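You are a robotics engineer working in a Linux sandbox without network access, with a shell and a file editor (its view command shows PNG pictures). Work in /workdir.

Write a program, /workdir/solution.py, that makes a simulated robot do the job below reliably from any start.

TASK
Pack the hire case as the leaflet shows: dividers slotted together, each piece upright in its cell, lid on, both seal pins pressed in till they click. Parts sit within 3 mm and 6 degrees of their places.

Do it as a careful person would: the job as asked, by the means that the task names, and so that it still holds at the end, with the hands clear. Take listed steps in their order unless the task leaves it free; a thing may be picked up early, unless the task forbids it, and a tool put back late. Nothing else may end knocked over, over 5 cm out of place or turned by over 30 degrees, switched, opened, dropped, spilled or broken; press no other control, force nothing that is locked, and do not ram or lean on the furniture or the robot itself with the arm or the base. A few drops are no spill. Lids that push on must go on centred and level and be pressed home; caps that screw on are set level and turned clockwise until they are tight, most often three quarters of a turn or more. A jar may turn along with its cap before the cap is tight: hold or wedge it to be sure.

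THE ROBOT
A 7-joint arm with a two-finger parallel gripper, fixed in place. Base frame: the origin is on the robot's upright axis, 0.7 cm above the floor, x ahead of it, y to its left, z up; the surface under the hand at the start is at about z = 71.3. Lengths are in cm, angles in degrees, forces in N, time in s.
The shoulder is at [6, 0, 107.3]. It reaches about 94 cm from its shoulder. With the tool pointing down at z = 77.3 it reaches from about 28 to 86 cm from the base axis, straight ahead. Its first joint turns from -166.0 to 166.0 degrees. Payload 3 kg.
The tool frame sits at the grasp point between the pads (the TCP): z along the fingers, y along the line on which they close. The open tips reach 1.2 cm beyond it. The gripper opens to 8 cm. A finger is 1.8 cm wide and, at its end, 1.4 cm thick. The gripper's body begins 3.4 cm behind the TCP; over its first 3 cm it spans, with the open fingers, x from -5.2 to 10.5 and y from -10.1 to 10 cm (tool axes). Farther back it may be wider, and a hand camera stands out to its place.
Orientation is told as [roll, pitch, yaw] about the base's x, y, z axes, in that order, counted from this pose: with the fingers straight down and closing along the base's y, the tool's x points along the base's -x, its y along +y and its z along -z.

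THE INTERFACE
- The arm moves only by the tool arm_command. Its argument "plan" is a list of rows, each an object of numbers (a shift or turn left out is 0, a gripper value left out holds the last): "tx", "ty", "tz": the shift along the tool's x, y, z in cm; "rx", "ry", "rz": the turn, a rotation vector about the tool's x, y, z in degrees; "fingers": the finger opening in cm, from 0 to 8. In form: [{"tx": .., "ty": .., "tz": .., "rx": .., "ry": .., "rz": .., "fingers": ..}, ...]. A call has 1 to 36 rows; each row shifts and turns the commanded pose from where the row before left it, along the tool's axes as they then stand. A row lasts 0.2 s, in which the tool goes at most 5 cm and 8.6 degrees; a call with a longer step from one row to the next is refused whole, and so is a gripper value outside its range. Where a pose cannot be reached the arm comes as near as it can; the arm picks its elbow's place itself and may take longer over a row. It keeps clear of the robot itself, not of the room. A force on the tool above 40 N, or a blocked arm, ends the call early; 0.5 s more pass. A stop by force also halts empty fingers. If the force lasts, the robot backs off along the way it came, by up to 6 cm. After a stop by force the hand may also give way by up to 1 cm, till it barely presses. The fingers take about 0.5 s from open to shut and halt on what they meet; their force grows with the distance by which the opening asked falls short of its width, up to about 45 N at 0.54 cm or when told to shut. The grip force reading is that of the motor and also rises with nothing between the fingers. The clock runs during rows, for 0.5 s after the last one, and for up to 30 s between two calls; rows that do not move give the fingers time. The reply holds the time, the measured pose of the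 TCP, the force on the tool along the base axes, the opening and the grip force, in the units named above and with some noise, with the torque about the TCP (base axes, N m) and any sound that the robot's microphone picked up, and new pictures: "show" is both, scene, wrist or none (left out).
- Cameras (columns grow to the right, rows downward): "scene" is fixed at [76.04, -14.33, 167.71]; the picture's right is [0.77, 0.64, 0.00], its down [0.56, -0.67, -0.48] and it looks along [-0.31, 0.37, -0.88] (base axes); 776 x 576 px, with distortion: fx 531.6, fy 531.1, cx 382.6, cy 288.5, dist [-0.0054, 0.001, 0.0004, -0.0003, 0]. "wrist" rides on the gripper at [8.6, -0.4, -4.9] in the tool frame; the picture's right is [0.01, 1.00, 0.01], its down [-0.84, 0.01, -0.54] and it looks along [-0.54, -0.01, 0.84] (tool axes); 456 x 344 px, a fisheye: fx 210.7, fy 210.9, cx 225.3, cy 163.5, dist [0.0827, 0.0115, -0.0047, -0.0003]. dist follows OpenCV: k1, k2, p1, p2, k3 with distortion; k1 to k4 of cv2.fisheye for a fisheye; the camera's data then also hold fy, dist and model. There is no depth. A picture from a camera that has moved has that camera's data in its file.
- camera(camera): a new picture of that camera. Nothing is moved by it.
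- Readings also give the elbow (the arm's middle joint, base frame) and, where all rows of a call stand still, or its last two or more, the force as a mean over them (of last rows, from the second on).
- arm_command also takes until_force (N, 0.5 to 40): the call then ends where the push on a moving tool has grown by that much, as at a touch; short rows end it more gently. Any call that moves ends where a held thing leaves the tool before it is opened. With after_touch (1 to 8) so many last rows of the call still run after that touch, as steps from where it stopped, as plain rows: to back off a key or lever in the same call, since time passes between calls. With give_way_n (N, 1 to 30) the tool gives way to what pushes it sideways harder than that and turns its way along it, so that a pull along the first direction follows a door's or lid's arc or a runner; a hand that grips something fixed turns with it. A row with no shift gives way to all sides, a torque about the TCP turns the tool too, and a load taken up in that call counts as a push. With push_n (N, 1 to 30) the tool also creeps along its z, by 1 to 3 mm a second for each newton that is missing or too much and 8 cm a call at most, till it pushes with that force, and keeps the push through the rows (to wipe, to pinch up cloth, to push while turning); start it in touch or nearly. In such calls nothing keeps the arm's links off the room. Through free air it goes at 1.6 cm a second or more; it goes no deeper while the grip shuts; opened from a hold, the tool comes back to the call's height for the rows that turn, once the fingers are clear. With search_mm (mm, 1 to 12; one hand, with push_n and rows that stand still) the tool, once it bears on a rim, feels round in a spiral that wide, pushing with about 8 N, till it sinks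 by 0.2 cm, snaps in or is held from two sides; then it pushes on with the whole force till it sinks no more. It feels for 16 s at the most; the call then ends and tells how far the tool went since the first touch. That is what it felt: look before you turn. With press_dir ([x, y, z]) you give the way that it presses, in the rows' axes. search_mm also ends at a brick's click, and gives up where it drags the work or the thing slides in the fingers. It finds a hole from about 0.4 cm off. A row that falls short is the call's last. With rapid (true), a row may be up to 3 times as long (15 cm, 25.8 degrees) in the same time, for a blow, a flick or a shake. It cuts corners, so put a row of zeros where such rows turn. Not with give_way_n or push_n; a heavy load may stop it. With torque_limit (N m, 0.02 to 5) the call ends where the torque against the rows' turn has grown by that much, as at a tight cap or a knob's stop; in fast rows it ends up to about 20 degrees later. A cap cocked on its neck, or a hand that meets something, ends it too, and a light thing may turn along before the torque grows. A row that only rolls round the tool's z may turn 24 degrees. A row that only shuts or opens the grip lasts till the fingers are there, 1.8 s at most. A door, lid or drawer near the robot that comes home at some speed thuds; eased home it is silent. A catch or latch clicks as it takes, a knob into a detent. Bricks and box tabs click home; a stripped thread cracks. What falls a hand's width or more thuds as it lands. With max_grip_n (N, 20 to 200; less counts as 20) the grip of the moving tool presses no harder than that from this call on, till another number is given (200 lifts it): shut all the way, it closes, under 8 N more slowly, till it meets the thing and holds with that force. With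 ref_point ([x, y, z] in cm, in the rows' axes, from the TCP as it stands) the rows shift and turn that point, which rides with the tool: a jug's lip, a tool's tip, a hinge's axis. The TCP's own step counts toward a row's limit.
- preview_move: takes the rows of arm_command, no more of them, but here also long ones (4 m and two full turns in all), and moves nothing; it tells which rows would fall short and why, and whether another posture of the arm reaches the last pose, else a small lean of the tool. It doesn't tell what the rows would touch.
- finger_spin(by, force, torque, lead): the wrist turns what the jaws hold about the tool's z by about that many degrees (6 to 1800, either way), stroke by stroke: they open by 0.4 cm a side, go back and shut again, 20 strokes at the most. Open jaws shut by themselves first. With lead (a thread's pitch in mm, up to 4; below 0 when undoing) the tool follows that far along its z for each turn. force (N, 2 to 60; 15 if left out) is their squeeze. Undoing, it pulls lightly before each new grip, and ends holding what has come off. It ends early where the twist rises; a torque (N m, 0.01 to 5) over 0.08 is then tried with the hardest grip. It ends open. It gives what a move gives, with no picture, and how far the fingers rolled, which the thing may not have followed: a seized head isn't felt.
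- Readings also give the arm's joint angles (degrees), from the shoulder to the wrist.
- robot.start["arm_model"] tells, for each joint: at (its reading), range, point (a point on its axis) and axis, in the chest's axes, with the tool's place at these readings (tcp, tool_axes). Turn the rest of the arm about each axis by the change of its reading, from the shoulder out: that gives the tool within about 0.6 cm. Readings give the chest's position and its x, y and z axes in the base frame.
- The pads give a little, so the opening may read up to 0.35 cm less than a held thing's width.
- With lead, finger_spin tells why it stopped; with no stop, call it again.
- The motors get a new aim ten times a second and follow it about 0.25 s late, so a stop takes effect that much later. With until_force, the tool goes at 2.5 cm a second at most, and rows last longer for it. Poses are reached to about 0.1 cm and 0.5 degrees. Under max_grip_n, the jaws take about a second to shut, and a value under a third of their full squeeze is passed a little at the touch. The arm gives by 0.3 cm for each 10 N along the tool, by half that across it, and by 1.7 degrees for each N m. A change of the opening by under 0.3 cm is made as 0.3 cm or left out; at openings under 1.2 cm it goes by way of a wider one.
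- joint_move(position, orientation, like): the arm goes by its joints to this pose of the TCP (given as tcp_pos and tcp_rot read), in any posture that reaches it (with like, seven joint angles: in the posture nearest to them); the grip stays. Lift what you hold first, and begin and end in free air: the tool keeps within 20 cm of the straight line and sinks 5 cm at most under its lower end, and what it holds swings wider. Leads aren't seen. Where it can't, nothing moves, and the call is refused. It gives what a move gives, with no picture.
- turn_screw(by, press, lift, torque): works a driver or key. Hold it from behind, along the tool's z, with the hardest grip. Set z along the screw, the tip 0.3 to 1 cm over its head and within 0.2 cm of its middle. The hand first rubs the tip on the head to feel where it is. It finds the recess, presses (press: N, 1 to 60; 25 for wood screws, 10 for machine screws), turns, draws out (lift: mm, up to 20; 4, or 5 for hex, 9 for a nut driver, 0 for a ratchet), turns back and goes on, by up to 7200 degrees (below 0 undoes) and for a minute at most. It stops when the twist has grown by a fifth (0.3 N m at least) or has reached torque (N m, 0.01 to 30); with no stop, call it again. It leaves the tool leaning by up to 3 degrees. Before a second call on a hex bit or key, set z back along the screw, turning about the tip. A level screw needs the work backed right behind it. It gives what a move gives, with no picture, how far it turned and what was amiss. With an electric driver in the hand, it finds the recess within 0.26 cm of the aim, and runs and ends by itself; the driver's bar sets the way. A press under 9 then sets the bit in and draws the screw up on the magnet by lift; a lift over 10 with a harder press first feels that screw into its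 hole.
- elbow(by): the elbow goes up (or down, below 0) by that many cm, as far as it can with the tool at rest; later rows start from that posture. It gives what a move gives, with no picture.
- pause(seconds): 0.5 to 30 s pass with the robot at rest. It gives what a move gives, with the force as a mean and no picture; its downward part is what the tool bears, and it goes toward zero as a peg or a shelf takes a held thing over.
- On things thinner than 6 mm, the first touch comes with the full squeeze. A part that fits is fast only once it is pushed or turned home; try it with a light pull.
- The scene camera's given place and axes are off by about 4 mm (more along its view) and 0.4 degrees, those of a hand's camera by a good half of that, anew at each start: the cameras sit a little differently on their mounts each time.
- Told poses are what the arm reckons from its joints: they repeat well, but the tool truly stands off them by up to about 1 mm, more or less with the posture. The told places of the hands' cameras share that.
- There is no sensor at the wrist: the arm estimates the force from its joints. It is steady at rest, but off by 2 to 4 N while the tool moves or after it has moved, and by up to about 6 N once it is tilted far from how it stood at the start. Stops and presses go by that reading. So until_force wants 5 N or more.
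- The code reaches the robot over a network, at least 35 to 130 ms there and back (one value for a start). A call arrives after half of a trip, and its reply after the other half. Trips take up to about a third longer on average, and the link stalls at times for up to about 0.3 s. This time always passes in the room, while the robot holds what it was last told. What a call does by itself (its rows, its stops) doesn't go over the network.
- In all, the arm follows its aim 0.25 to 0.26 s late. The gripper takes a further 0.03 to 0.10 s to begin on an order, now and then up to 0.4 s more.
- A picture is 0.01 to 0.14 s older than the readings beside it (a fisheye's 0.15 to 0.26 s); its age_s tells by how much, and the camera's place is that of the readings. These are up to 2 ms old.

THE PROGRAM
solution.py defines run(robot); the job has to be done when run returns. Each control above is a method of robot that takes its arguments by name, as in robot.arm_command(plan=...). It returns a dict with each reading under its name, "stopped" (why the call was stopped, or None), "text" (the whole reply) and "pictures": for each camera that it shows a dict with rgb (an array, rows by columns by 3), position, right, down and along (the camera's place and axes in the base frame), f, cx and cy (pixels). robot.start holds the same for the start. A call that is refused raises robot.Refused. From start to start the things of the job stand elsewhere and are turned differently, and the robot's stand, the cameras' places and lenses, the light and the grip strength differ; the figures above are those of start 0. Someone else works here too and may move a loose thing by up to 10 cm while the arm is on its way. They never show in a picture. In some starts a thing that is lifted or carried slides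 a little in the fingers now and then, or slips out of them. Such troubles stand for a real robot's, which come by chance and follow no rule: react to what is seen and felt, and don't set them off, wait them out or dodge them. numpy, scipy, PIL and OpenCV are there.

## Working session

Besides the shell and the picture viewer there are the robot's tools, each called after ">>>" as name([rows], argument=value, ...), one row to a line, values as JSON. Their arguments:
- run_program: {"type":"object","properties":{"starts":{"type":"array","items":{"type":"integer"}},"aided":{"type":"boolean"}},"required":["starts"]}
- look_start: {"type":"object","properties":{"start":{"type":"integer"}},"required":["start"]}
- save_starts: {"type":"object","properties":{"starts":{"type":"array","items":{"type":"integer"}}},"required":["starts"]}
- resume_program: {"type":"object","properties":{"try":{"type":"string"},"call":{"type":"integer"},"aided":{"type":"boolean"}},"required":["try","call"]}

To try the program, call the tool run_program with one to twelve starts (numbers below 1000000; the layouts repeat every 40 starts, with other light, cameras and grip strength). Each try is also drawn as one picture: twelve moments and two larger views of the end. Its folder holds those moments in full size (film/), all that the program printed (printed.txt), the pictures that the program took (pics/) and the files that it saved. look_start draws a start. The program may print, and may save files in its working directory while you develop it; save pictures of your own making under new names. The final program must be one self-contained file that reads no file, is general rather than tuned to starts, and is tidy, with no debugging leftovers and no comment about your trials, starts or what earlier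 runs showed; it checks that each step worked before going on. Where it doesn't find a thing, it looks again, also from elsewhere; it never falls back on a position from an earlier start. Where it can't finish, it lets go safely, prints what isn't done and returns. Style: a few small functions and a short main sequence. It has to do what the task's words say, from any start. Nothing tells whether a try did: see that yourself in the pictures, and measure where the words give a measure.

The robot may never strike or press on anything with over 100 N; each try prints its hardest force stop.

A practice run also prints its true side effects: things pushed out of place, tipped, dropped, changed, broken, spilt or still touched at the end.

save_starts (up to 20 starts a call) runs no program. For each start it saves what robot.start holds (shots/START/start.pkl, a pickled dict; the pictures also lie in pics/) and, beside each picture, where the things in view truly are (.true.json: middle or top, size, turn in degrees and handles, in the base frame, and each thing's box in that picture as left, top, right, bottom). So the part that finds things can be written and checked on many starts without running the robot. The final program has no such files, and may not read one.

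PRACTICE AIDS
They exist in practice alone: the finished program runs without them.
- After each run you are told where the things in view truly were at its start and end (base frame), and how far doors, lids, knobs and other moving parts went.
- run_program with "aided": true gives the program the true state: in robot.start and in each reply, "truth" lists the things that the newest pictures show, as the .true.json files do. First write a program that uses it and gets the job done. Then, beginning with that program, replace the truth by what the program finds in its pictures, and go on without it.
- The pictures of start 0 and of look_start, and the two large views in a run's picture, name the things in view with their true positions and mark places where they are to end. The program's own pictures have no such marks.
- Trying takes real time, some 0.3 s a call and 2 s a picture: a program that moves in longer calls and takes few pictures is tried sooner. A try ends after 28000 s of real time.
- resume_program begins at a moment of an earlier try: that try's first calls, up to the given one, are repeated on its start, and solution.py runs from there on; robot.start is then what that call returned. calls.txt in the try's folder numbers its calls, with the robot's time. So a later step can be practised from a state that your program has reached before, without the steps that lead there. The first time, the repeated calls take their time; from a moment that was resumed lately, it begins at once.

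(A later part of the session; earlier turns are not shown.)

```bash
cd /workdir && wc -l src/*.py dev/*.py && cat src/a_base.py
```

```text
  327 src/a_base.py
  137 src/a_fit.py
  118 src/b_case.py
  129 src/c_cups.py
  121 src/d_parts.py
  146 src/e_bench.py
   11 dev/fake.py
   31 dev/harness.py
   44 dev/lib0.py
    9 dev/pics.py
    8 dev/s0.py
   84 dev/t.py
   16 dev/tc.py
   24 dev/top.py
   17 dev/tp.py
   64 dev/vis0.py
   59 dev/x1.py
   32 dev/x2.py
   15 dev/x3.py
   11 dev/x_common.py
 1403 total
"""Packs the hire case: dividers, twelve pieces, the lid and both seal pins.

Lengths are in cm and angles in degrees. The parts' sizes are nominal ones; they are
multiplied by a scale that is measured on the case.
"""
from dataclasses import dataclass, field, replace
from itertools import product

import cv2
import numpy as np
from scipy import ndimage
from scipy.optimize import least_squares
from scipy.spatial.transform import Rotation

X, Y, Z = np.eye(3)

# The robot.
DOWN = np.diag([-1.0, 1.0, -1.0])
SHOULDER = np.array([6.0, 0.0, 107.3])
WRIST_BEHIND, WRIST_ASIDE, WRIST_REACH = 20.7, 8.8, (21.5, 71.3)
YAW_RANGE = (-95.0, 185.0)      # in which the hand turns easily, against the arm's heading
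TIP, FINGER_WIDTH, FINGER_THICKNESS = 1.2, 1.8, 1.4

# The parts. The case's frame lies on the mat under its middle, with x along the case.
MAT_SIZE, MAT_THICKNESS = np.array([84.8, 33.6]), 0.6
CELL, WALL, FLOOR = 6.0, 0.3, 0.3
RIM = np.array([12.15, 9.15, 4.4])
LEDGE = np.array([12.75, 9.75, 3.2])
LUG = np.array([15.8, 1.5, 3.2])
HOLE_X, HOLE_RADIUS = 14.65, 0.4


class Trouble(Exception):
    """A step didn't work out."""


# ---------------------------------------------------------------- geometry

def unit(v):
    return v / np.maximum(np.linalg.norm(v, axis=-1, keepdims=True), 1e-9)


def norm(v):
    return np.linalg.norm(v, axis=-1)


def flat(v):
    return v * [1.0, 1.0, 0.0]


def turn(vector):
    """The matrix of a rotation vector."""
    return cv2.Rodrigues(np.radians(np.asarray(vector, float)))[0]


def turn_vector(matrix):
    return Rotation.from_matrix(matrix).as_rotvec(degrees=True)


def swing(a, b):
    """The shortest rotation vector that takes direction a to direction b."""
    axis = np.cross(a, b)
    return unit(axis) * np.degrees(np.arctan2(norm(axis), a @ b))


def heading(v):
    return np.degrees(np.arctan2(v[1], v[0]))


def towards(yaw):
    return turn(yaw * Z)[:, 0]


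def wrap(angle, period=360.0):
    return (angle + period / 2) % period - period / 2


@dataclass
class Pose:
    """A place and axes; pose @ pose composes, pose(points) maps points out of the frame."""
    p: np.ndarray
    R: np.ndarray = field(default_factory=lambda: np.eye(3))

    def __call__(self, points):
        return self.p + np.asarray(points) @ self.R.T

    def __matmul__(self, other):
        return Pose(self(other.p), self.R @ other.R)

    def local(self, points):
        return (points - self.p) @ self.R

    def inverse(self):
        return Pose(-self.p @ self.R, self.R.T)

    def shifted(self, by):
        return Pose(self.p + by, self.R)

    def nudged(self, step):
        """Shifted by step[:3] and turned by step[3:6], in its own axes."""
        return self @ Pose(np.asarray(step[:3], float), turn(step[3:6]))

    @property
    def yaw(self):
        return heading(self.R[:, 0])


def grid(xs, ys, z=0.0):
    """Points on a level plane, as rows (y) by columns (x) by 3."""
    x, y = np.meshgrid(xs, ys)
    return np.stack([x, y, np.full(x.shape, z)], -1)


# ---------------------------------------------------------------- pictures

def sample(image, pixels):
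    """The image's values at pixels of any shape, interpolated."""
    spots = pixels.reshape(-1, 2).astype(np.float32)
    padded = np.pad(spots, ((0, -len(spots) % 512 or 512), (0, 0))).reshape(-1, 512, 2)
    values = cv2.remap(image, padded, None, cv2.INTER_LINEAR, borderMode=cv2.BORDER_REPLICATE)
    values = values.reshape((-1,) + image.shape[2:])[:len(spots)]
    return values.reshape(pixels.shape[:-1] + image.shape[2:])


class View:
    """A picture with its camera. Colours are logarithms, so that light only adds to them."""

    def __init__(self, picture, mount=None, tool=None, opening=None):
        self.data, self.tool = picture, tool
        self.mount = np.zeros(6) if mount is None else mount
        axes = np.array([picture["right"], picture["down"], picture["along"]]).T
        self.told = Pose(np.array(picture["position"]), Rotation.from_matrix(axes).as_matrix())
        self.colour = cv2.GaussianBlur(np.log(picture["rgb"].astype(np.float32) + 12), (0, 0), 0.6)
        self.clear = self._clear_pixels(opening)

    @property
    def camera(self):
        return self.told.nudged(self.mount)

    def project(self, points):
        x, y, z = np.moveaxis(self.camera.local(points), -1, 0)
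        data, k = self.data, self.data["dist"]
        r = np.hypot(x, y) + 1e-9
        if data["model"] == "fisheye":
            t = np.minimum(np.arctan2(r, z), 1.5)
            gain = t * np.polyval([k[3], k[2], k[1], k[0], 1], t * t) / r
        else:
            t = np.minimum(r / np.maximum(z, 1e-3), 1.5)
            gain = t * np.polyval([k[4], k[1], k[0], 1], t * t) / r
        return np.stack([data["f"] * gain * x + data["cx"], data["fy"] * gain * y + data["cy"]], -1)

    def shows(self, pixels):
        return sample(self.clear, pixels) > 0.99

    def blot(self, mask, points):
        """Zeroes the mask where the convex hull of the points appears."""
        hull = cv2.convexHull(np.round(self.project(points)).astype(np.int32))
        cv2.fillConvexPoly(mask, hull, 0)

    def _clear_pixels(self, opening):
        """1 where the picture shows the room: not its border, its black corners or the hand."""
        dark = cv2.blur(self.data["rgb"].max(2), (5, 5)) < 12
        patches = ndimage.label(dark)[0]
        corners = patches[[0, 0, -1, -1], [0, -1, 0, -1]]
        mask = np.float32(~(dark & np.isin(patches, corners)))
        if self.tool is not None:
            for solid in hand_solids(opening):
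                self.blot(mask, self.tool(solid))
        return cv2.erode(mask, np.ones((9, 9)), borderValue=0)


def box_corners(xs, ys, zs):
    return np.array(list(product(xs, ys, zs)), float)


def hand_solids(opening):
    """Convex pieces of the fingers and of the palm, in the tool's frame."""
    solids = [box_corners((-2.4, 2.4), (y, y + 2), (-3.4, -7)) for y in range(-10, 10, 2)]
    for side in (-1, 1):
        inner = opening / 2 - 0.1
        tip = box_corners((-1, 1), side * (inner + np.array([0, 1.7])), (TIP, -0.9))
        root = box_corners((-1.2, 1.2), side * (inner + np.array([0, 2.9])), (-2.4, -3.8))
        solids += [tip, np.vstack([tip[1::2], root])]
    return solids


# ---------------------------------------------------------------- the arm

def hand(yaw, pitch=0.0):
    """The tool's axes with the camera facing yaw; pitch raises the camera's side."""
    return turn(yaw * Z) @ turn(pitch * Y) @ DOWN


def outward(point):
    return heading(point - SHOULDER)


def polar(pose):
    """A tool pose as heading, radius, height, the hand's own yaw and its lean."""
    azimuth = outward(pose.p)
    axes = turn(-azimuth * Z) @ pose.R
    lean = swing(-Z, axes[:, 2])
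    middle = np.mean(YAW_RANGE)
    yaw = wrap(heading(-(turn(-lean) @ axes)[:, 0]) - middle) + middle
    return np.array([azimuth, norm(flat(pose.p - SHOULDER)), pose.p[2], yaw, *lean[:2]])


def from_polar(values):
    azimuth, radius, height, yaw, *lean = values
    return Pose(flat(SHOULDER) + radius * towards(azimuth) + height * Z,
                turn(azimuth * Z) @ turn([*lean, 0]) @ hand(yaw))


def stretch(pose):
    """The distance from the shoulder to the wrist."""
    along = pose.R[:, 2]
    behind = pose.p - WRIST_BEHIND * along - SHOULDER
    return norm(behind - WRIST_ASIDE * unit(behind - (behind @ along) * along))


def strain(pose):
    """How awkward a pose is for the arm: 0 in the middle of its ranges, infinite beyond them."""
    yaw, length = polar(pose)[3], stretch(pose)
    if not WRIST_REACH[0] < length < WRIST_REACH[1]:
        return np.inf
    return max(YAW_RANGE[0] - yaw, yaw - YAW_RANGE[1], 0) / 10 + abs(yaw - np.mean(YAW_RANGE)) / 400


def within_reach(pose):
    """The pose, moved towards or away from the robot as far as the arm's length asks."""
    out = towards(outward(pose.p))
    for _ in range(60):
        excess = stretch(pose) - np.clip(stretch(pose), *WRIST_REACH)
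        if abs(excess) < 0.01:
            break
        pose = pose.shifted(-excess * out)
    return pose


def straight(start, end, step):
    """Poses along a straight line, one for each row."""
    spin = turn_vector(start.R.T @ end.R)
    count = int(max(norm(end.p - start.p) / step, norm(spin) / min(8.0, 8 * step))) + 1
    return [Pose(start.p + t * (end.p - start.p), start.R @ turn(t * spin))
            for t in np.arange(1, count + 1) / count]


def sweep(start, end):
    """Poses on an arc round the robot, on which the last joint stays in its range."""
    a, b = polar(start), polar(end)
    change = b - a
    way = norm([np.radians(change[0]) * max(a[1], b[1]), change[1], change[2]])
    spin = abs(change[0] + change[3]) + norm(change[4:])
    count = int(max(way / 4.4, spin / 7.8)) + 1
    knots = [within_reach(from_polar(a + change * i / count)) for i in range(1, count)]
    return [pose for p, q in zip([start] + knots, knots + [end]) for pose in straight(p, q, 4.9)]


def rows_through(poses):
    steps = [a.inverse() @ b for a, b in zip(poses, poses[1:])]
    return [dict(zip(("tx", "ty", "tz", "rx", "ry", "rz"), map(float, [*step.p, *turn_vector(step.R)])))
            for step in steps]


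class Arm:
    """Moves the tool by absolute poses and keeps the latest readings."""

    def __init__(self, robot):
        self.robot = robot
        self.mount = np.zeros(6)        # correction of the hand camera's told pose
        self._read(robot.start)
        self.aim = self.pose
        self.eye = self.pose.local(np.array(robot.start["pictures"]["wrist"]["position"]))

    def _read(self, reply):
        self.reply, self.opening = reply, reply["width"]
        turned = Rotation.from_euler("xyz", reply["tcp_rot"], degrees=True).as_matrix()
        self.pose = Pose(np.array(reply["tcp_pos"], float), turned @ DOWN)

    def view(self):
        return View(self.reply["pictures"]["wrist"], self.mount, self.pose, self.opening)

    def follow(self, poses, fingers=None, show="none", until_force=None):
        """Runs through the poses. Returns False where a touch, as asked for, ended that early."""
        guard = {"until_force": until_force} if until_force else {}
        for first in range(0, len(poses), 36):
            start, part = self.aim, poses[first:first + 36]
            rows = rows_through([start] + part)
            if fingers is not None:
                rows[0]["fingers"] = float(np.clip(fingers, 0, 8))
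            self._read(self.robot.arm_command(plan=rows, show="none" if poses[first + 36:] else show, **guard))
            self.aim, stopped = part[-1], self.reply["stopped"] or ""
            if "as much as was asked" in stopped:
                way = unit(self.aim.p - start.p)
                self.aim = self.aim.shifted((self.pose.p - self.aim.p) @ way * way)
                return False
            if stopped or "out of reach" in self.reply["text"]:
                self.aim = self.pose
                raise Trouble(stopped or "a pose is out of reach")
        return True

    def grip(self, opening):
        self.follow([self.aim] * 3, fingers=opening)

    def feel(self, pose, force=7, step=0.5):
        """Goes slowly towards the pose. Returns whether it got there without meeting anything."""
        return self.follow(straight(self.aim, pose, step), until_force=force)

    def route(self, pose, height):
        """Poses that lead up to the height, across and down to the pose."""
        if norm(flat(pose.p - self.aim.p)) < 1.5 and norm(turn_vector(self.aim.R.T @ pose.R)) < 5:
            return straight(self.aim, pose, 2.5)
        up = within_reach(self.aim.shifted(max(height - self.aim.p[2], 0) * Z))
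        over = within_reach(pose.shifted(max(height - pose.p[2], 0) * Z))
        return straight(self.aim, up, 2.5) + sweep(up, over) + straight(over, pose, 2.0)

    def can_follow(self, poses):
        knots = poses[::-(len(poses) // 36 + 1)][::-1]
        return "would fall short" not in self.robot.preview_move(plan=rows_through([self.aim] + knots))

    def vantages(self, target, distance, yaw, slant):
        """Poses whose camera looks down on the target, those nearest to the yaw and slant first."""
        for extra, aside, ahead in product((0, 8, -8, 16, -16, 24, 32, 40), (0, 30, -30), (28, 38, 18)):
            facing = outward(target) + yaw + aside
            ray = turn(facing * Z) @ turn(-(slant + extra) * Y) @ -Z
            axes = hand(facing, ahead - slant - extra)
            yield Pose(target - distance * ray - axes @ self.eye, axes)
```

```bash
cd /workdir && cat src/a_fit.py src/b_case.py
```

```text
# ---------------------------------------------------------------- fitting models to pictures
# An edge is a pair of close points, directed so that the thing lies to its left.

GREEN = np.array([-0.4, 1.0, -0.6], np.float32)
RED = np.array([1.0, -1.0, 0.0], np.float32)
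BLUE = np.array([-0.5, -0.5, 1.0], np.float32)
ORANGE = np.array([1.0, -0.5, -0.5], np.float32)
LIGHT = np.full(3, 1 / 3, np.float32)


def more(colour):
    """The contrast of a thing that has more of this colour than what is beside it."""
    return lambda steps, zoom: steps @ colour


def differs(steps, zoom):
    """The contrast of a thing of any colour."""
    return norm(steps) / np.sqrt(3)


def stripe(colour, width):
    """The contrast of a narrow face whose middle runs along the edge."""
    def contrast(steps, zoom):
        rise, half = steps @ colour, round(2 * np.clip(width * zoom, 2, 8))
        return np.sqrt(np.roll(rise, half, 1).clip(0) * np.roll(-rise, -half, 1).clip(0))
    return contrast


def edges_along(corners, spacing):
    """Edges at even distances along a chain of points."""
    corners = np.asarray(corners, float)
    way = np.r_[0, np.cumsum(norm(np.diff(corners, axis=0)))]
    count = max(round(way[-1] / spacing), 1)
    at = (np.arange(count)[:, None] + [0.5, 0.52]) * way[-1] / count
    return np.stack([np.interp(at, way, column) for column in corners.T], -1)


def ring(radius, z=0.0, count=36):
    angles = np.linspace(0, 2 * np.pi, count + 1)
    return np.c_[radius * np.cos(angles), radius * np.sin(angles), np.full(count + 1, z)]


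def rectangle(x, y, z):
    return np.array([[x, -y, z], [x, y, z], [-x, y, z], [-x, -y, z], [x, -y, z]])


def both_ends(edges):
    return np.vstack([edges, edges * [-1, -1, 1]])


def silhouette(view, pose, solids, spacing):
    """The edges round the picture of a thing that is made of convex solids."""
    hulls = [solid[cv2.convexHull(np.float32(view.project(pose(solid))), None, True, False)[:, 0]]
             for solid in solids]
    parts = [unhidden(view, pose, edges_along(np.vstack([hull, hull[:1]]), spacing),
                      [pose(other) for other in hulls if other is not hull]) for hull in hulls]
    return np.vstack(parts)


def unhidden(view, pose, edges, solids):
    """Those of a thing's edges that the solids don't cover."""
    mask = np.ones_like(view.clear)
    for solid in solids:
        view.blot(mask, solid)
    return edges[sample(mask, view.project(pose(edges[:, 0]))) > 0.99]


def edge_pixels(view, edges):
    """Where edges appear, and their normals towards the thing."""
    ends = view.project(edges)
    along = unit(ends[..., 1, :] - ends[..., 0, :])
    return ends[..., 0, :], along[..., ::-1] * [1, -1]


def find_edges(view, edges, contrast, span):
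    """The best step in colour within span pixels of each edge: pixels, normals and strengths."""
    pixels, normals = edge_pixels(view, edges)
    offsets = np.arange(-span - 5, span + 5.1, 0.25)
    line = pixels[:, None] + offsets[:, None] * normals[:, None]
    aside = normals[:, None, ::-1] * [1, -1]
    colours = np.mean([sample(view.colour, line + k * aside) for k in (-1, 0, 1)], 0)
    zoom = view.data["f"] * np.sum(1 / norm(edges[:, 0] - view.told.p)) / max(len(edges), 1)
    steps = contrast(ndimage.gaussian_filter1d(colours[:, 6:] - colours[:, :-6], 1.0, axis=1), zoom)
    before, here, after, offsets = steps[:, 16:-18], steps[:, 17:-17], steps[:, 18:-16], offsets[20:-20]
    peaks = np.where((here >= before) & (here > after), np.maximum(here, 0), 0)
    best = np.arange(len(edges)), np.argmax(np.sqrt(peaks) / (1 + (offsets / span) ** 2), 1)
    bend = np.minimum(before - 2 * here + after, -1e-9)
    found = offsets[best[1]] + np.clip((before - after) / bend, -1, 1)[best] / 8
    return pixels + found[:, None] * normals, normals, peaks[best]


@dataclass
class Fit:
    pose: Pose
    growth: float       # the thing's size against the model's
    support: float      # the share of the edges in view that are where the model has them


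def refine(views, pose, model, doubt, spans=(5, 3, 2)):
    """Moves a model until its edges meet those in the pictures.

    model(view, pose) lists (edges, contrast). doubt tells how unsure the start is: three shifts
    and three turns in the thing's axes, then, if wanted, its growth and the hand camera's mount.
    """
    doubt = np.pad(np.array(doubt, float), (0, 13 - len(doubt)))
    spread = np.diag(doubt)[:, doubt > 0]
    mount, first_mount = views[0].mount, views[0].mount.copy()

    def apply(free):
        values = spread @ free
        mount[:] = first_mount + values[7:]
        return pose.nudged(values), 1 + values[6]

    def misses(free):
        placed, growth = apply(free)
        return np.concatenate([np.sum((view.project(placed(points * growth)) - pixels) * normals, 1)
                               for view, points, pixels, normals in matches])

    def cost(free):
        miss = misses(free) / (0.25 * span)
        return np.r_[np.sign(miss) * np.sqrt(np.log1p(miss ** 2)), free]

    free = np.zeros(spread.shape[1])
    for span in spans:
        (placed, growth), matches, in_view = apply(free), [], 0
        for view in views:
            parts, slack = [], np.clip(20 / norm(view.camera.p - placed.p), 1, 2)
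            for edges, contrast in model(view, placed):
                edges = edges[view.shows(view.project(placed(edges[:, 0] * growth)))]
                pixels, normals, strength = find_edges(view, placed(edges * growth), contrast, slack * span)
                parts.append([values[strength > 0.03] for values in (edges[:, 0], pixels, normals / slack)])
                in_view += len(edges)
            matches.append((view, *map(np.vstack, zip(*parts))))
        free = least_squares(cost, free, method="lm", ftol=1e-3).x
    return Fit(*apply(free), np.sum(np.abs(misses(free)) < 0.9) / max(in_view, 12))


# ---------------------------------------------------------------- finding the mat and the case


def plan_view(views, points, feature):
    """A feature of the colours at the points, averaged over the views that show them."""
    total, weight = 0.0, 0.0
    for view in views:
        pixels = view.project(points)
        shown = view.shows(pixels)
        if shown.any():
            values = feature(sample(cv2.blur(view.colour, (3, 3)), pixels), shown)
            total, weight = total + values * shown, weight + shown
    return np.float32(total / np.maximum(weight, 1) + np.zeros(points.shape[:-1]))


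def greenness(colours, shown):
    """1 on the mat and -1 on the grey things around it."""
    green = colours @ GREEN
    grey, full = np.percentile(green[shown], [40, 96])
    return np.clip(4 * (green - grey) / max(full - grey, 0.05) - 2, -1, 1)


def match_shape(image, points, shape, reach, yaws):
    """Slides and turns the weights shape(x, y) over a plan view: the best score and pose."""
    step = norm(points[0, 1] - points[0, 0])
    offsets = np.arange(-int(reach / step), int(reach / step) + 1) * step
    best = (-np.inf, None)
    for yaw in yaws:
        x, y, _ = np.moveaxis(grid(offsets, offsets) @ turn(yaw * Z), -1, 0)
        weights = np.float32(shape(x, y))
        scores = cv2.filter2D(image, -1, weights / np.abs(weights).sum(), borderType=cv2.BORDER_CONSTANT)
        at = np.unravel_index(scores.argmax(), scores.shape)
        if scores[at] > best[0]:
            best = (scores[at], Pose(points[at], turn(yaw * Z)))
    return best


def outside(x, y, half):
    """How far points lie outside a rectangle round the origin; below 0 within it."""
    dx, dy = np.abs(x) - half[0], np.abs(y) - half[1]
    return np.hypot(np.maximum(dx, 0), np.maximum(dy, 0)) + np.minimum(np.maximum(dx, dy), 0)


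def facing_away(pose):
    """The pose or its half turn, whichever has its y pointing away from the robot."""
    return pose if pose.R[:, 1] @ (pose.p - SHOULDER) > 0 else pose.nudged([0, 0, 0, 0, 0, 180])


def spot_mat(views, height):
    """The rough pose of the green mat, or None."""
    def shape(x, y):
        out = outside(x, y, MAT_SIZE / 2)
        return np.where(out < 0, 0.3 + 0.7 * (out > -5), -1.0 * (out < 6))

    points = grid(np.arange(-35, 115.0), np.arange(-85, 110.0), height)
    score, pose = match_shape(plan_view(views, points, greenness), points, shape, 54, range(0, 180, 3))
    return facing_away(pose) if score > 0.15 else None


def spot_case(views, near):
    """The rough pose of the case, which stands out from the mat, within 15 cm of a pose."""
    def shape(x, y):
        out = np.minimum(outside(x, y, LEDGE), outside(x, y, LUG))
        return np.where(out < 0, -0.4 - 0.6 * (out > -2.5), 1.0 * (out < 2.5))

    points = near.p + grid(*[np.arange(-30, 30, 0.4)] * 2, LEDGE[2])
    image = plan_view(views, points, greenness)
    pose = match_shape(image, points, shape, 20, near.yaw + np.arange(-40, 40, 1.5))[1]
    return pose.shifted(-LEDGE[2] * Z)


def lug_edges(height):
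    x, y, _ = LUG
    return both_ends(edges_along([[x - 2.4, -y, height], [x, -y, height], [x, y, height], [x - 2.4, y, height]], 0.4))


def hole_edges(radius, height):
    return both_ends(edges_along(ring(radius, height) + HOLE_X * X, 0.16))


def case_model(scale):
    rim = edges_along(rectangle(*RIM - [WALL / 2, WALL / 2, 0]), 0.7)
    lugs, holes = lug_edges(LUG[2]), hole_edges(HOLE_RADIUS, LUG[2])

    def model(view, pose):
        body = [pose(scale * rectangle(*RIM))]
        return [(scale * rim, stripe(LIGHT, WALL)),
                (unhidden(view, pose, scale * lugs, body), more(LIGHT + BLUE / 2)),
                (unhidden(view, pose, scale * holes, body), more(-LIGHT))]
    return model


def fit_mat(views, pose, scale):
    edges = edges_along(rectangle(*scale * MAT_SIZE / 2, 0), 1.5)
    return refine(views, pose, lambda *_: [(edges, more(GREEN))], (4, 2, 0, 0, 0, 3), (30, 15, 6, 3)).pose


LEAFLET_SIZE, LEAFLET_SLOPE = (42.0, 31.0), 58.0


def find_leaflet(views, mat):
    """The sloping plane behind the mat on which the print is the same in all pictures."""
    marks = [np.tanh(3 * cv2.morphologyEx(view.colour @ LIGHT, cv2.MORPH_BLACKHAT, np.ones((9, 9)))) for view in views]
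    prints = [cv2.GaussianBlur(mark, (0, 0), 2) - cv2.GaussianBlur(mark, (0, 0), 7) for mark in marks]
    xs = np.arange(-45, 45.0)

    def agreement(y, yaw):
        plane = mat.nudged([0, y, -MAT_THICKNESS, 0, 0, yaw]).nudged([0, 0, 0, LEAFLET_SLOPE, 0, 0])
        pixels = [view.project(plane(grid(xs, np.arange(5, 31.0)))) for view in views]
        values = np.array([sample(ink, at) * view.shows(at) for view, ink, at in zip(views, prints, pixels)])
        alike = np.mean(values.sum(0) ** 2 - np.sum(values ** 2, 0), 0)
        alike = ndimage.uniform_filter1d(alike, int(LEAFLET_SIZE[0]), mode="constant")
        return alike.max(), y, yaw, plane.nudged([xs[alike.argmax()], 0, 0, 0, 0, 0])

    _, y, yaw, _ = max(agreement(y, yaw) for y in np.arange(17, 42, 1.2) for yaw in range(-32, 33, 4))
    return max(agreement(y + dy, yaw + by) for dy in (-1, -0.5, 0, 0.5, 1) for by in (-3, -1.5, 0, 1.5, 3))[-1]
```

```bash
cd /workdir && cat src/c_cups.py src/d_parts.py
```

```text
# ---------------------------------------------------------------- finding the pieces

@dataclass(frozen=True, eq=False)
class Kind:
    name: str
    height: float
    base: float         # radius at the foot
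    colour: np.ndarray


VOTIVE = Kind("votive glass", 5.8, 2.1, ORANGE)
SHOT = Kind("shot glass", 6.0, 2.0, -LIGHT)
POT = Kind("sauce pot", 5.6, 1.95, BLUE)
CUP_RADIUS = 2.32


@dataclass(eq=False)
class Cup:
    kind: Kind
    pose: Pose          # at the middle of its foot, with z towards its mouth
    support: float = 1.0


def cup_solid(kind, scale):
    return scale * np.vstack([ring(kind.base, 0.15), ring(CUP_RADIUS - 0.05, kind.height - 0.1)])


def wall_edges(eye, kind, scale, count):
    """The bounds of a cup's wall as seen from eyes in its frame, and which are on its outline."""
    low, high = cup_solid(kind, scale)[[0, -1]]
    slope = (high - low)[0] / (high - low)[2]
    facing = np.arctan2(eye[..., 1:2], eye[..., :1])
    grazing = np.arccos(np.clip((low[0] + slope * eye[..., 2:]) / (norm(eye[..., :2])[..., None] + 1e-6), 0, 1))
    around = np.linspace(-np.pi, np.pi, count, endpoint=False) + 0 * facing
    near = np.where(np.abs(around) < grazing, 1.0, -1.0)
    up = np.linspace(0.1, 0.9, count // 3) + 0 * facing
    one = np.ones_like(up)
    angle = facing + np.concatenate([around, around, grazing * one, -grazing * one], -1)
    share = np.concatenate([0 * near, 1 + 0 * near, up, up], -1)
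    by_angle = np.concatenate([near, -near, 0 * one, 0 * one], -1)
    by_share = np.concatenate([0 * near, 0 * near, one, -one], -1)
    angle, share = (np.stack([a, a + 0.01 * b], -1) for a, b in ((angle, by_angle), (share, by_share)))
    radius, _, z = np.moveaxis(low + share[..., None] * (high - low), -1, 0)
    outline = np.concatenate([near > 0, near < 0, grazing * one > 0, grazing * one > 0], -1)
    return np.stack([radius * np.cos(angle), radius * np.sin(angle), z], -1), outline, by_share == 0


def cup_model(kind, scale):
    """Clear glass darkens what lies behind its wall; the others show an outline and a bright rim."""
    rim = scale * edges_along(ring(CUP_RADIUS - 0.17, kind.height - 0.06), 0.3)

    def model(view, pose):
        eye = pose.local(view.camera.p)
        edges, outline, level = wall_edges(eye, kind, scale, 30)
        if kind is SHOT:
            return [(edges[outline | level], more(kind.colour))]
        from_above = eye[2] > scale * kind.height + 1
        return [(edges[outline], more(kind.colour))] + [(rim, stripe(LIGHT, 0.3))] * int(from_above)
    return model


def cup_scores(views, feet, scale):
    """For each kind, how well the pictures fit an upright cup at each of the points."""
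    total, weight = np.zeros((3, len(feet))), np.full(len(feet), 0.3)
    for view in views:
        eye = view.camera.p - feet
        near = (norm(eye[:, :2]) < np.minimum(1.1 * eye[:, 2], 27)) & view.shows(view.project(feet + 3 * Z))
        edges, outline, level = wall_edges(eye[near], VOTIVE, scale, 12)
        pixels, normals = edge_pixels(view, edges + feet[near, None, None])
        trust = 25 / norm(eye[near])
        across = 2.2 * trust[:, None, None] * normals
        colour = cv2.GaussianBlur(view.colour, (0, 0), 0.9)
        steps = sample(colour, pixels + across) - sample(colour, pixels - across)
        shown = view.shows(pixels) * trust[:, None] ** 2
        for row, (kind, used, full) in enumerate(((VOTIVE, outline, 0.3), (POT, outline, 0.2), (SHOT, outline | level, 0.08))):
            total[row, near] += np.sum(np.tanh(steps @ kind.colour / full) * shown * used, 1) / used.sum(1)
        weight[near] += shown.mean(1)
    return total / weight


def lean(pose):
    return norm(swing(Z, pose.R[:, 2]))


def past_mat(point, mat, scale):
    return outside(*mat.local(point).T[:2], scale * MAT_SIZE / 2)


def on_ground(point, mat, scale):
    """The point on the mat or the table below this one."""
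    return flat(point) + (mat.p[2] - MAT_THICKNESS * (past_mat(point, mat, scale) > 0)) * Z


def nearest_views(views, point, count):
    showing = [view for view in views if view.shows(view.project(point))] or views
    return sorted(showing, key=lambda view: norm(view.camera.p - point))[:count]


def fit_cup(views, kind, pose, mat, scale):
    """A standing cup is on the mat or on the table, or it leans on the mat's edge."""
    views, model = nearest_views(views, pose([0, 0, 3]), 4), cup_model(kind, scale)
    fit = refine(views, pose, model, (0.6, 0.6, 0.3, 7, 7), (6, 4, 3, 2))
    if lean(fit.pose) < 5 or not -0.8 < past_mat(fit.pose.p, mat, scale) < 2.6:
        foot = on_ground(fit.pose([0, 0, 4]), mat, scale)
        fit = refine(views, Pose(foot), model, (0.3, 0.3), (3, 2))
    return Cup(kind, fit.pose, fit.support)


def apart(cup, point):
    return norm(flat(cup.pose([0, 0, 3]) - point))


def find_cups(views, feet, mat, scale):
    """The standing cups over a grid of points, the plainest first."""
    scores = cup_scores(views, feet.reshape(-1, 3), scale).reshape((3,) + feet.shape[:2])
    found = []
    for kind, score, least in zip((VOTIVE, POT, SHOT), scores, (0.3, 0.3, 0.14)):
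        peaks = (score == ndimage.maximum_filter(score, 7)) & (score > least)
        for value, foot in sorted(zip(score[peaks], feet[peaks]), key=lambda pair: -pair[0])[:100]:
            if all(apart(cup, foot) > 3.6 for cup in found if cup.support > 0.45):
                found.append(fit_cup(views, kind, Pose(foot), mat, scale))
                found[-1].support = 0.6 * found[-1].support + 0.4 * value
    cups = []
    for cup in sorted(found, key=lambda cup: -cup.support):
        if cup.support > 0.25 and all(apart(other, cup.pose([0, 0, 3])) > 3.8 for other in cups):
            cups.append(cup)
    return cups


# ---------------------------------------------------------------- finding dividers, lid and pins

LONG, SHORT, DIVIDER_HEIGHT = 23.4, 17.4, 3.85
LID = np.array([12.62, 9.6, 3.75])
HANDLE = np.array([2.55, 0.6, 5.95])
TAB_THICKNESS, TAB_HOLE_RADIUS = 0.6, 0.5
HEAD_RADIUS, HEAD_HEIGHT, SHANK_RADIUS, SHANK_LENGTH = 1.03, 1.55, 0.39, 2.3


@dataclass(eq=False)
class Divider:
    length: float
    pose: Pose          # at the middle of its lower edge, with x along it
    support: float = 1.0


def divider_model(length, scale):
    x, z = scale * length / 2, scale * DIVIDER_HEIGHT
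    top = edges_along([[-x, 0, z], [x, 0, z]], 0.5)
    ends = both_ends(edges_along([[x, -0.06, z], [x, 0.06, z]], 0.04))
    return lambda view, pose: [(top, stripe(LIGHT + ORANGE / 3, WALL)), (ends, more(LIGHT + ORANGE))]


def streaks(colours, shown):
    """Thin, bright, brown lines."""
    image = cv2.GaussianBlur(colours @ (LIGHT + ORANGE), (0, 0), 0.6)
    return np.tanh(cv2.morphologyEx(image, cv2.MORPH_TOPHAT, np.ones((9, 9))) / 0.6)


def find_dividers(views, area, scale):
    """The dividers that stand on edge within about 20 cm of a pose, by their top edges."""
    points = area(grid(np.arange(-24, 24, 0.1), np.arange(-17, 17, 0.1), scale * DIVIDER_HEIGHT))
    image = plan_view(views, points, streaks)
    bright = points[(image > 0.25) & (image > 1.25 * cv2.blur(image, (7, 7)))]
    dividers = []
    for _ in range(8):
        line = best_line(bright, area)
        x, y, _ = line.local(bright).T
        run = np.sort(x[np.abs(y) < 0.2])
        run = max(np.split(run, np.nonzero(np.diff(run) > 1.3)[0] + 1), key=len)
        bright = bright[np.abs(y) > 0.4]
        if len(run) > 80 and np.ptp(run) > 0.7 * SHORT:
            length = min((LONG, SHORT), key=lambda size: abs(scale * size - np.ptp(run)))
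            pose = line.nudged([(run[0] + run[-1]) / 2, 0, 0, 0, 0, 0])
            fit = refine(views, pose, divider_model(length, scale), (1, 0.2, 0, 0, 0, 1), (4, 2))
            dividers.append(Divider(length, fit.pose, fit.support))
    return [divider for divider in dividers if divider.support > 0.4]


def best_line(points, area):
    """The level line with the most points on it, as a pose."""
    bins = np.arange(-30, 30, 0.1)
    frames = [area.nudged([0, 0, 0, 0, 0, yaw]) for yaw in np.arange(-90, 90, 0.5)]
    votes = np.array([np.histogram(frame.local(points)[:, 1], len(bins), (-30.05, 29.95))[0] for frame in frames])
    row, column = np.unravel_index(ndimage.gaussian_filter1d(votes * 1.0, 1).argmax(), votes.shape)
    return frames[row].nudged([0, bins[column], 0, 0, 0, 0])


def lid_model(scale):
    top = scale * edges_along(rectangle(*LID), 1.0)
    tabs = scale * np.vstack([lug_edges(TAB_THICKNESS), hole_edges(TAB_HOLE_RADIUS, TAB_THICKNESS)[:, ::-1]])
    handle = scale * np.vstack([rectangle(*HANDLE), rectangle(*HANDLE[:2], LID[2] + 0.1)])

    def model(view, pose):
        return [(top, differs), (silhouette(view, pose, [handle], 0.35), differs),
                (unhidden(view, pose, tabs, [pose(scale * rectangle(*LID))]), more(LIGHT + BLUE))]
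    return model


def edginess(views, points):
    """A plan view of the edges that the pictures agree on."""
    def feature(colours, shown):
        smooth = cv2.GaussianBlur(colours, (0, 0), 0.8)
        return np.tanh(norm(np.hypot(*np.gradient(smooth, axis=(0, 1)))) / 0.06)
    return plan_view(views, points, feature)


def find_lid(views, area, scale):
    """The lid within about 15 cm of a pose: a plain rectangle with the handle in its middle."""
    def shape(x, y):
        out, handle = outside(x, y, scale * LID), outside(x, y, scale * HANDLE)
        return np.select([handle < 0.3, handle < 1, out < -0.6, out < 0.3], [3.0, 0.0, -0.25, 1.0])

    points = area.p + grid(*[np.arange(-26, 26, 0.25)] * 2, scale * LID[2])
    pose = match_shape(edginess(views, points), points, shape, 17, np.arange(0, 180, 2))[1]
    return refine(views, pose.shifted(-scale * LID[2] * Z), lid_model(scale), (0.5, 0.5, 0.2, 1, 1, 2), (6, 4, 2, 2))


def pin_solids(scale):
    """The pin's frame lies under its head, with z away from its tip."""
    head = [ring(HEAD_RADIUS), ring(HEAD_RADIUS, HEAD_HEIGHT - 0.24), ring(HEAD_RADIUS - 0.24, HEAD_HEIGHT)]
    shank = [ring(SHANK_RADIUS), ring(SHANK_RADIUS, 0.28 - SHANK_LENGTH), ring(0.2, -SHANK_LENGTH)]
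    return [scale * np.vstack(head), scale * np.vstack(shank)]


def pin_model(scale):
    return lambda view, pose: [(silhouette(view, pose, pin_solids(scale), 0.2), more(RED))]


def lying(point, yaw):
    """The pose of a round thing on its side: z towards the yaw, x up."""
    return Pose(point, turn(yaw * Z) @ np.array([Z, -Y, X]).T)


def red_spots(views, points):
    """The points of a level grid at which the pictures agree on something red, reddest first."""
    def redness(colours, shown):
        return np.clip(colours @ RED - np.median(colours[shown] @ RED) - 0.15, 0, 0.6)

    image = cv2.GaussianBlur(plan_view(views, points, redness), (0, 0), 1.2)
    peaks = (image == ndimage.maximum_filter(image, 7)) & (image > 0.15)
    return points[peaks][np.argsort(-image[peaks])]


def fit_pin(views, head, scale):
    """The best fit of a lying pin with its head near the point."""
    guesses = [lying(head - 0.6 * towards(yaw), yaw) for yaw in range(0, 360, 30)]
    fits = [refine(views, guess, pin_model(scale), (0.3, 0.6, 0.6, 20), (6, 4, 2)) for guess in guesses]
    return max(fits, key=lambda fit: fit.support)
```

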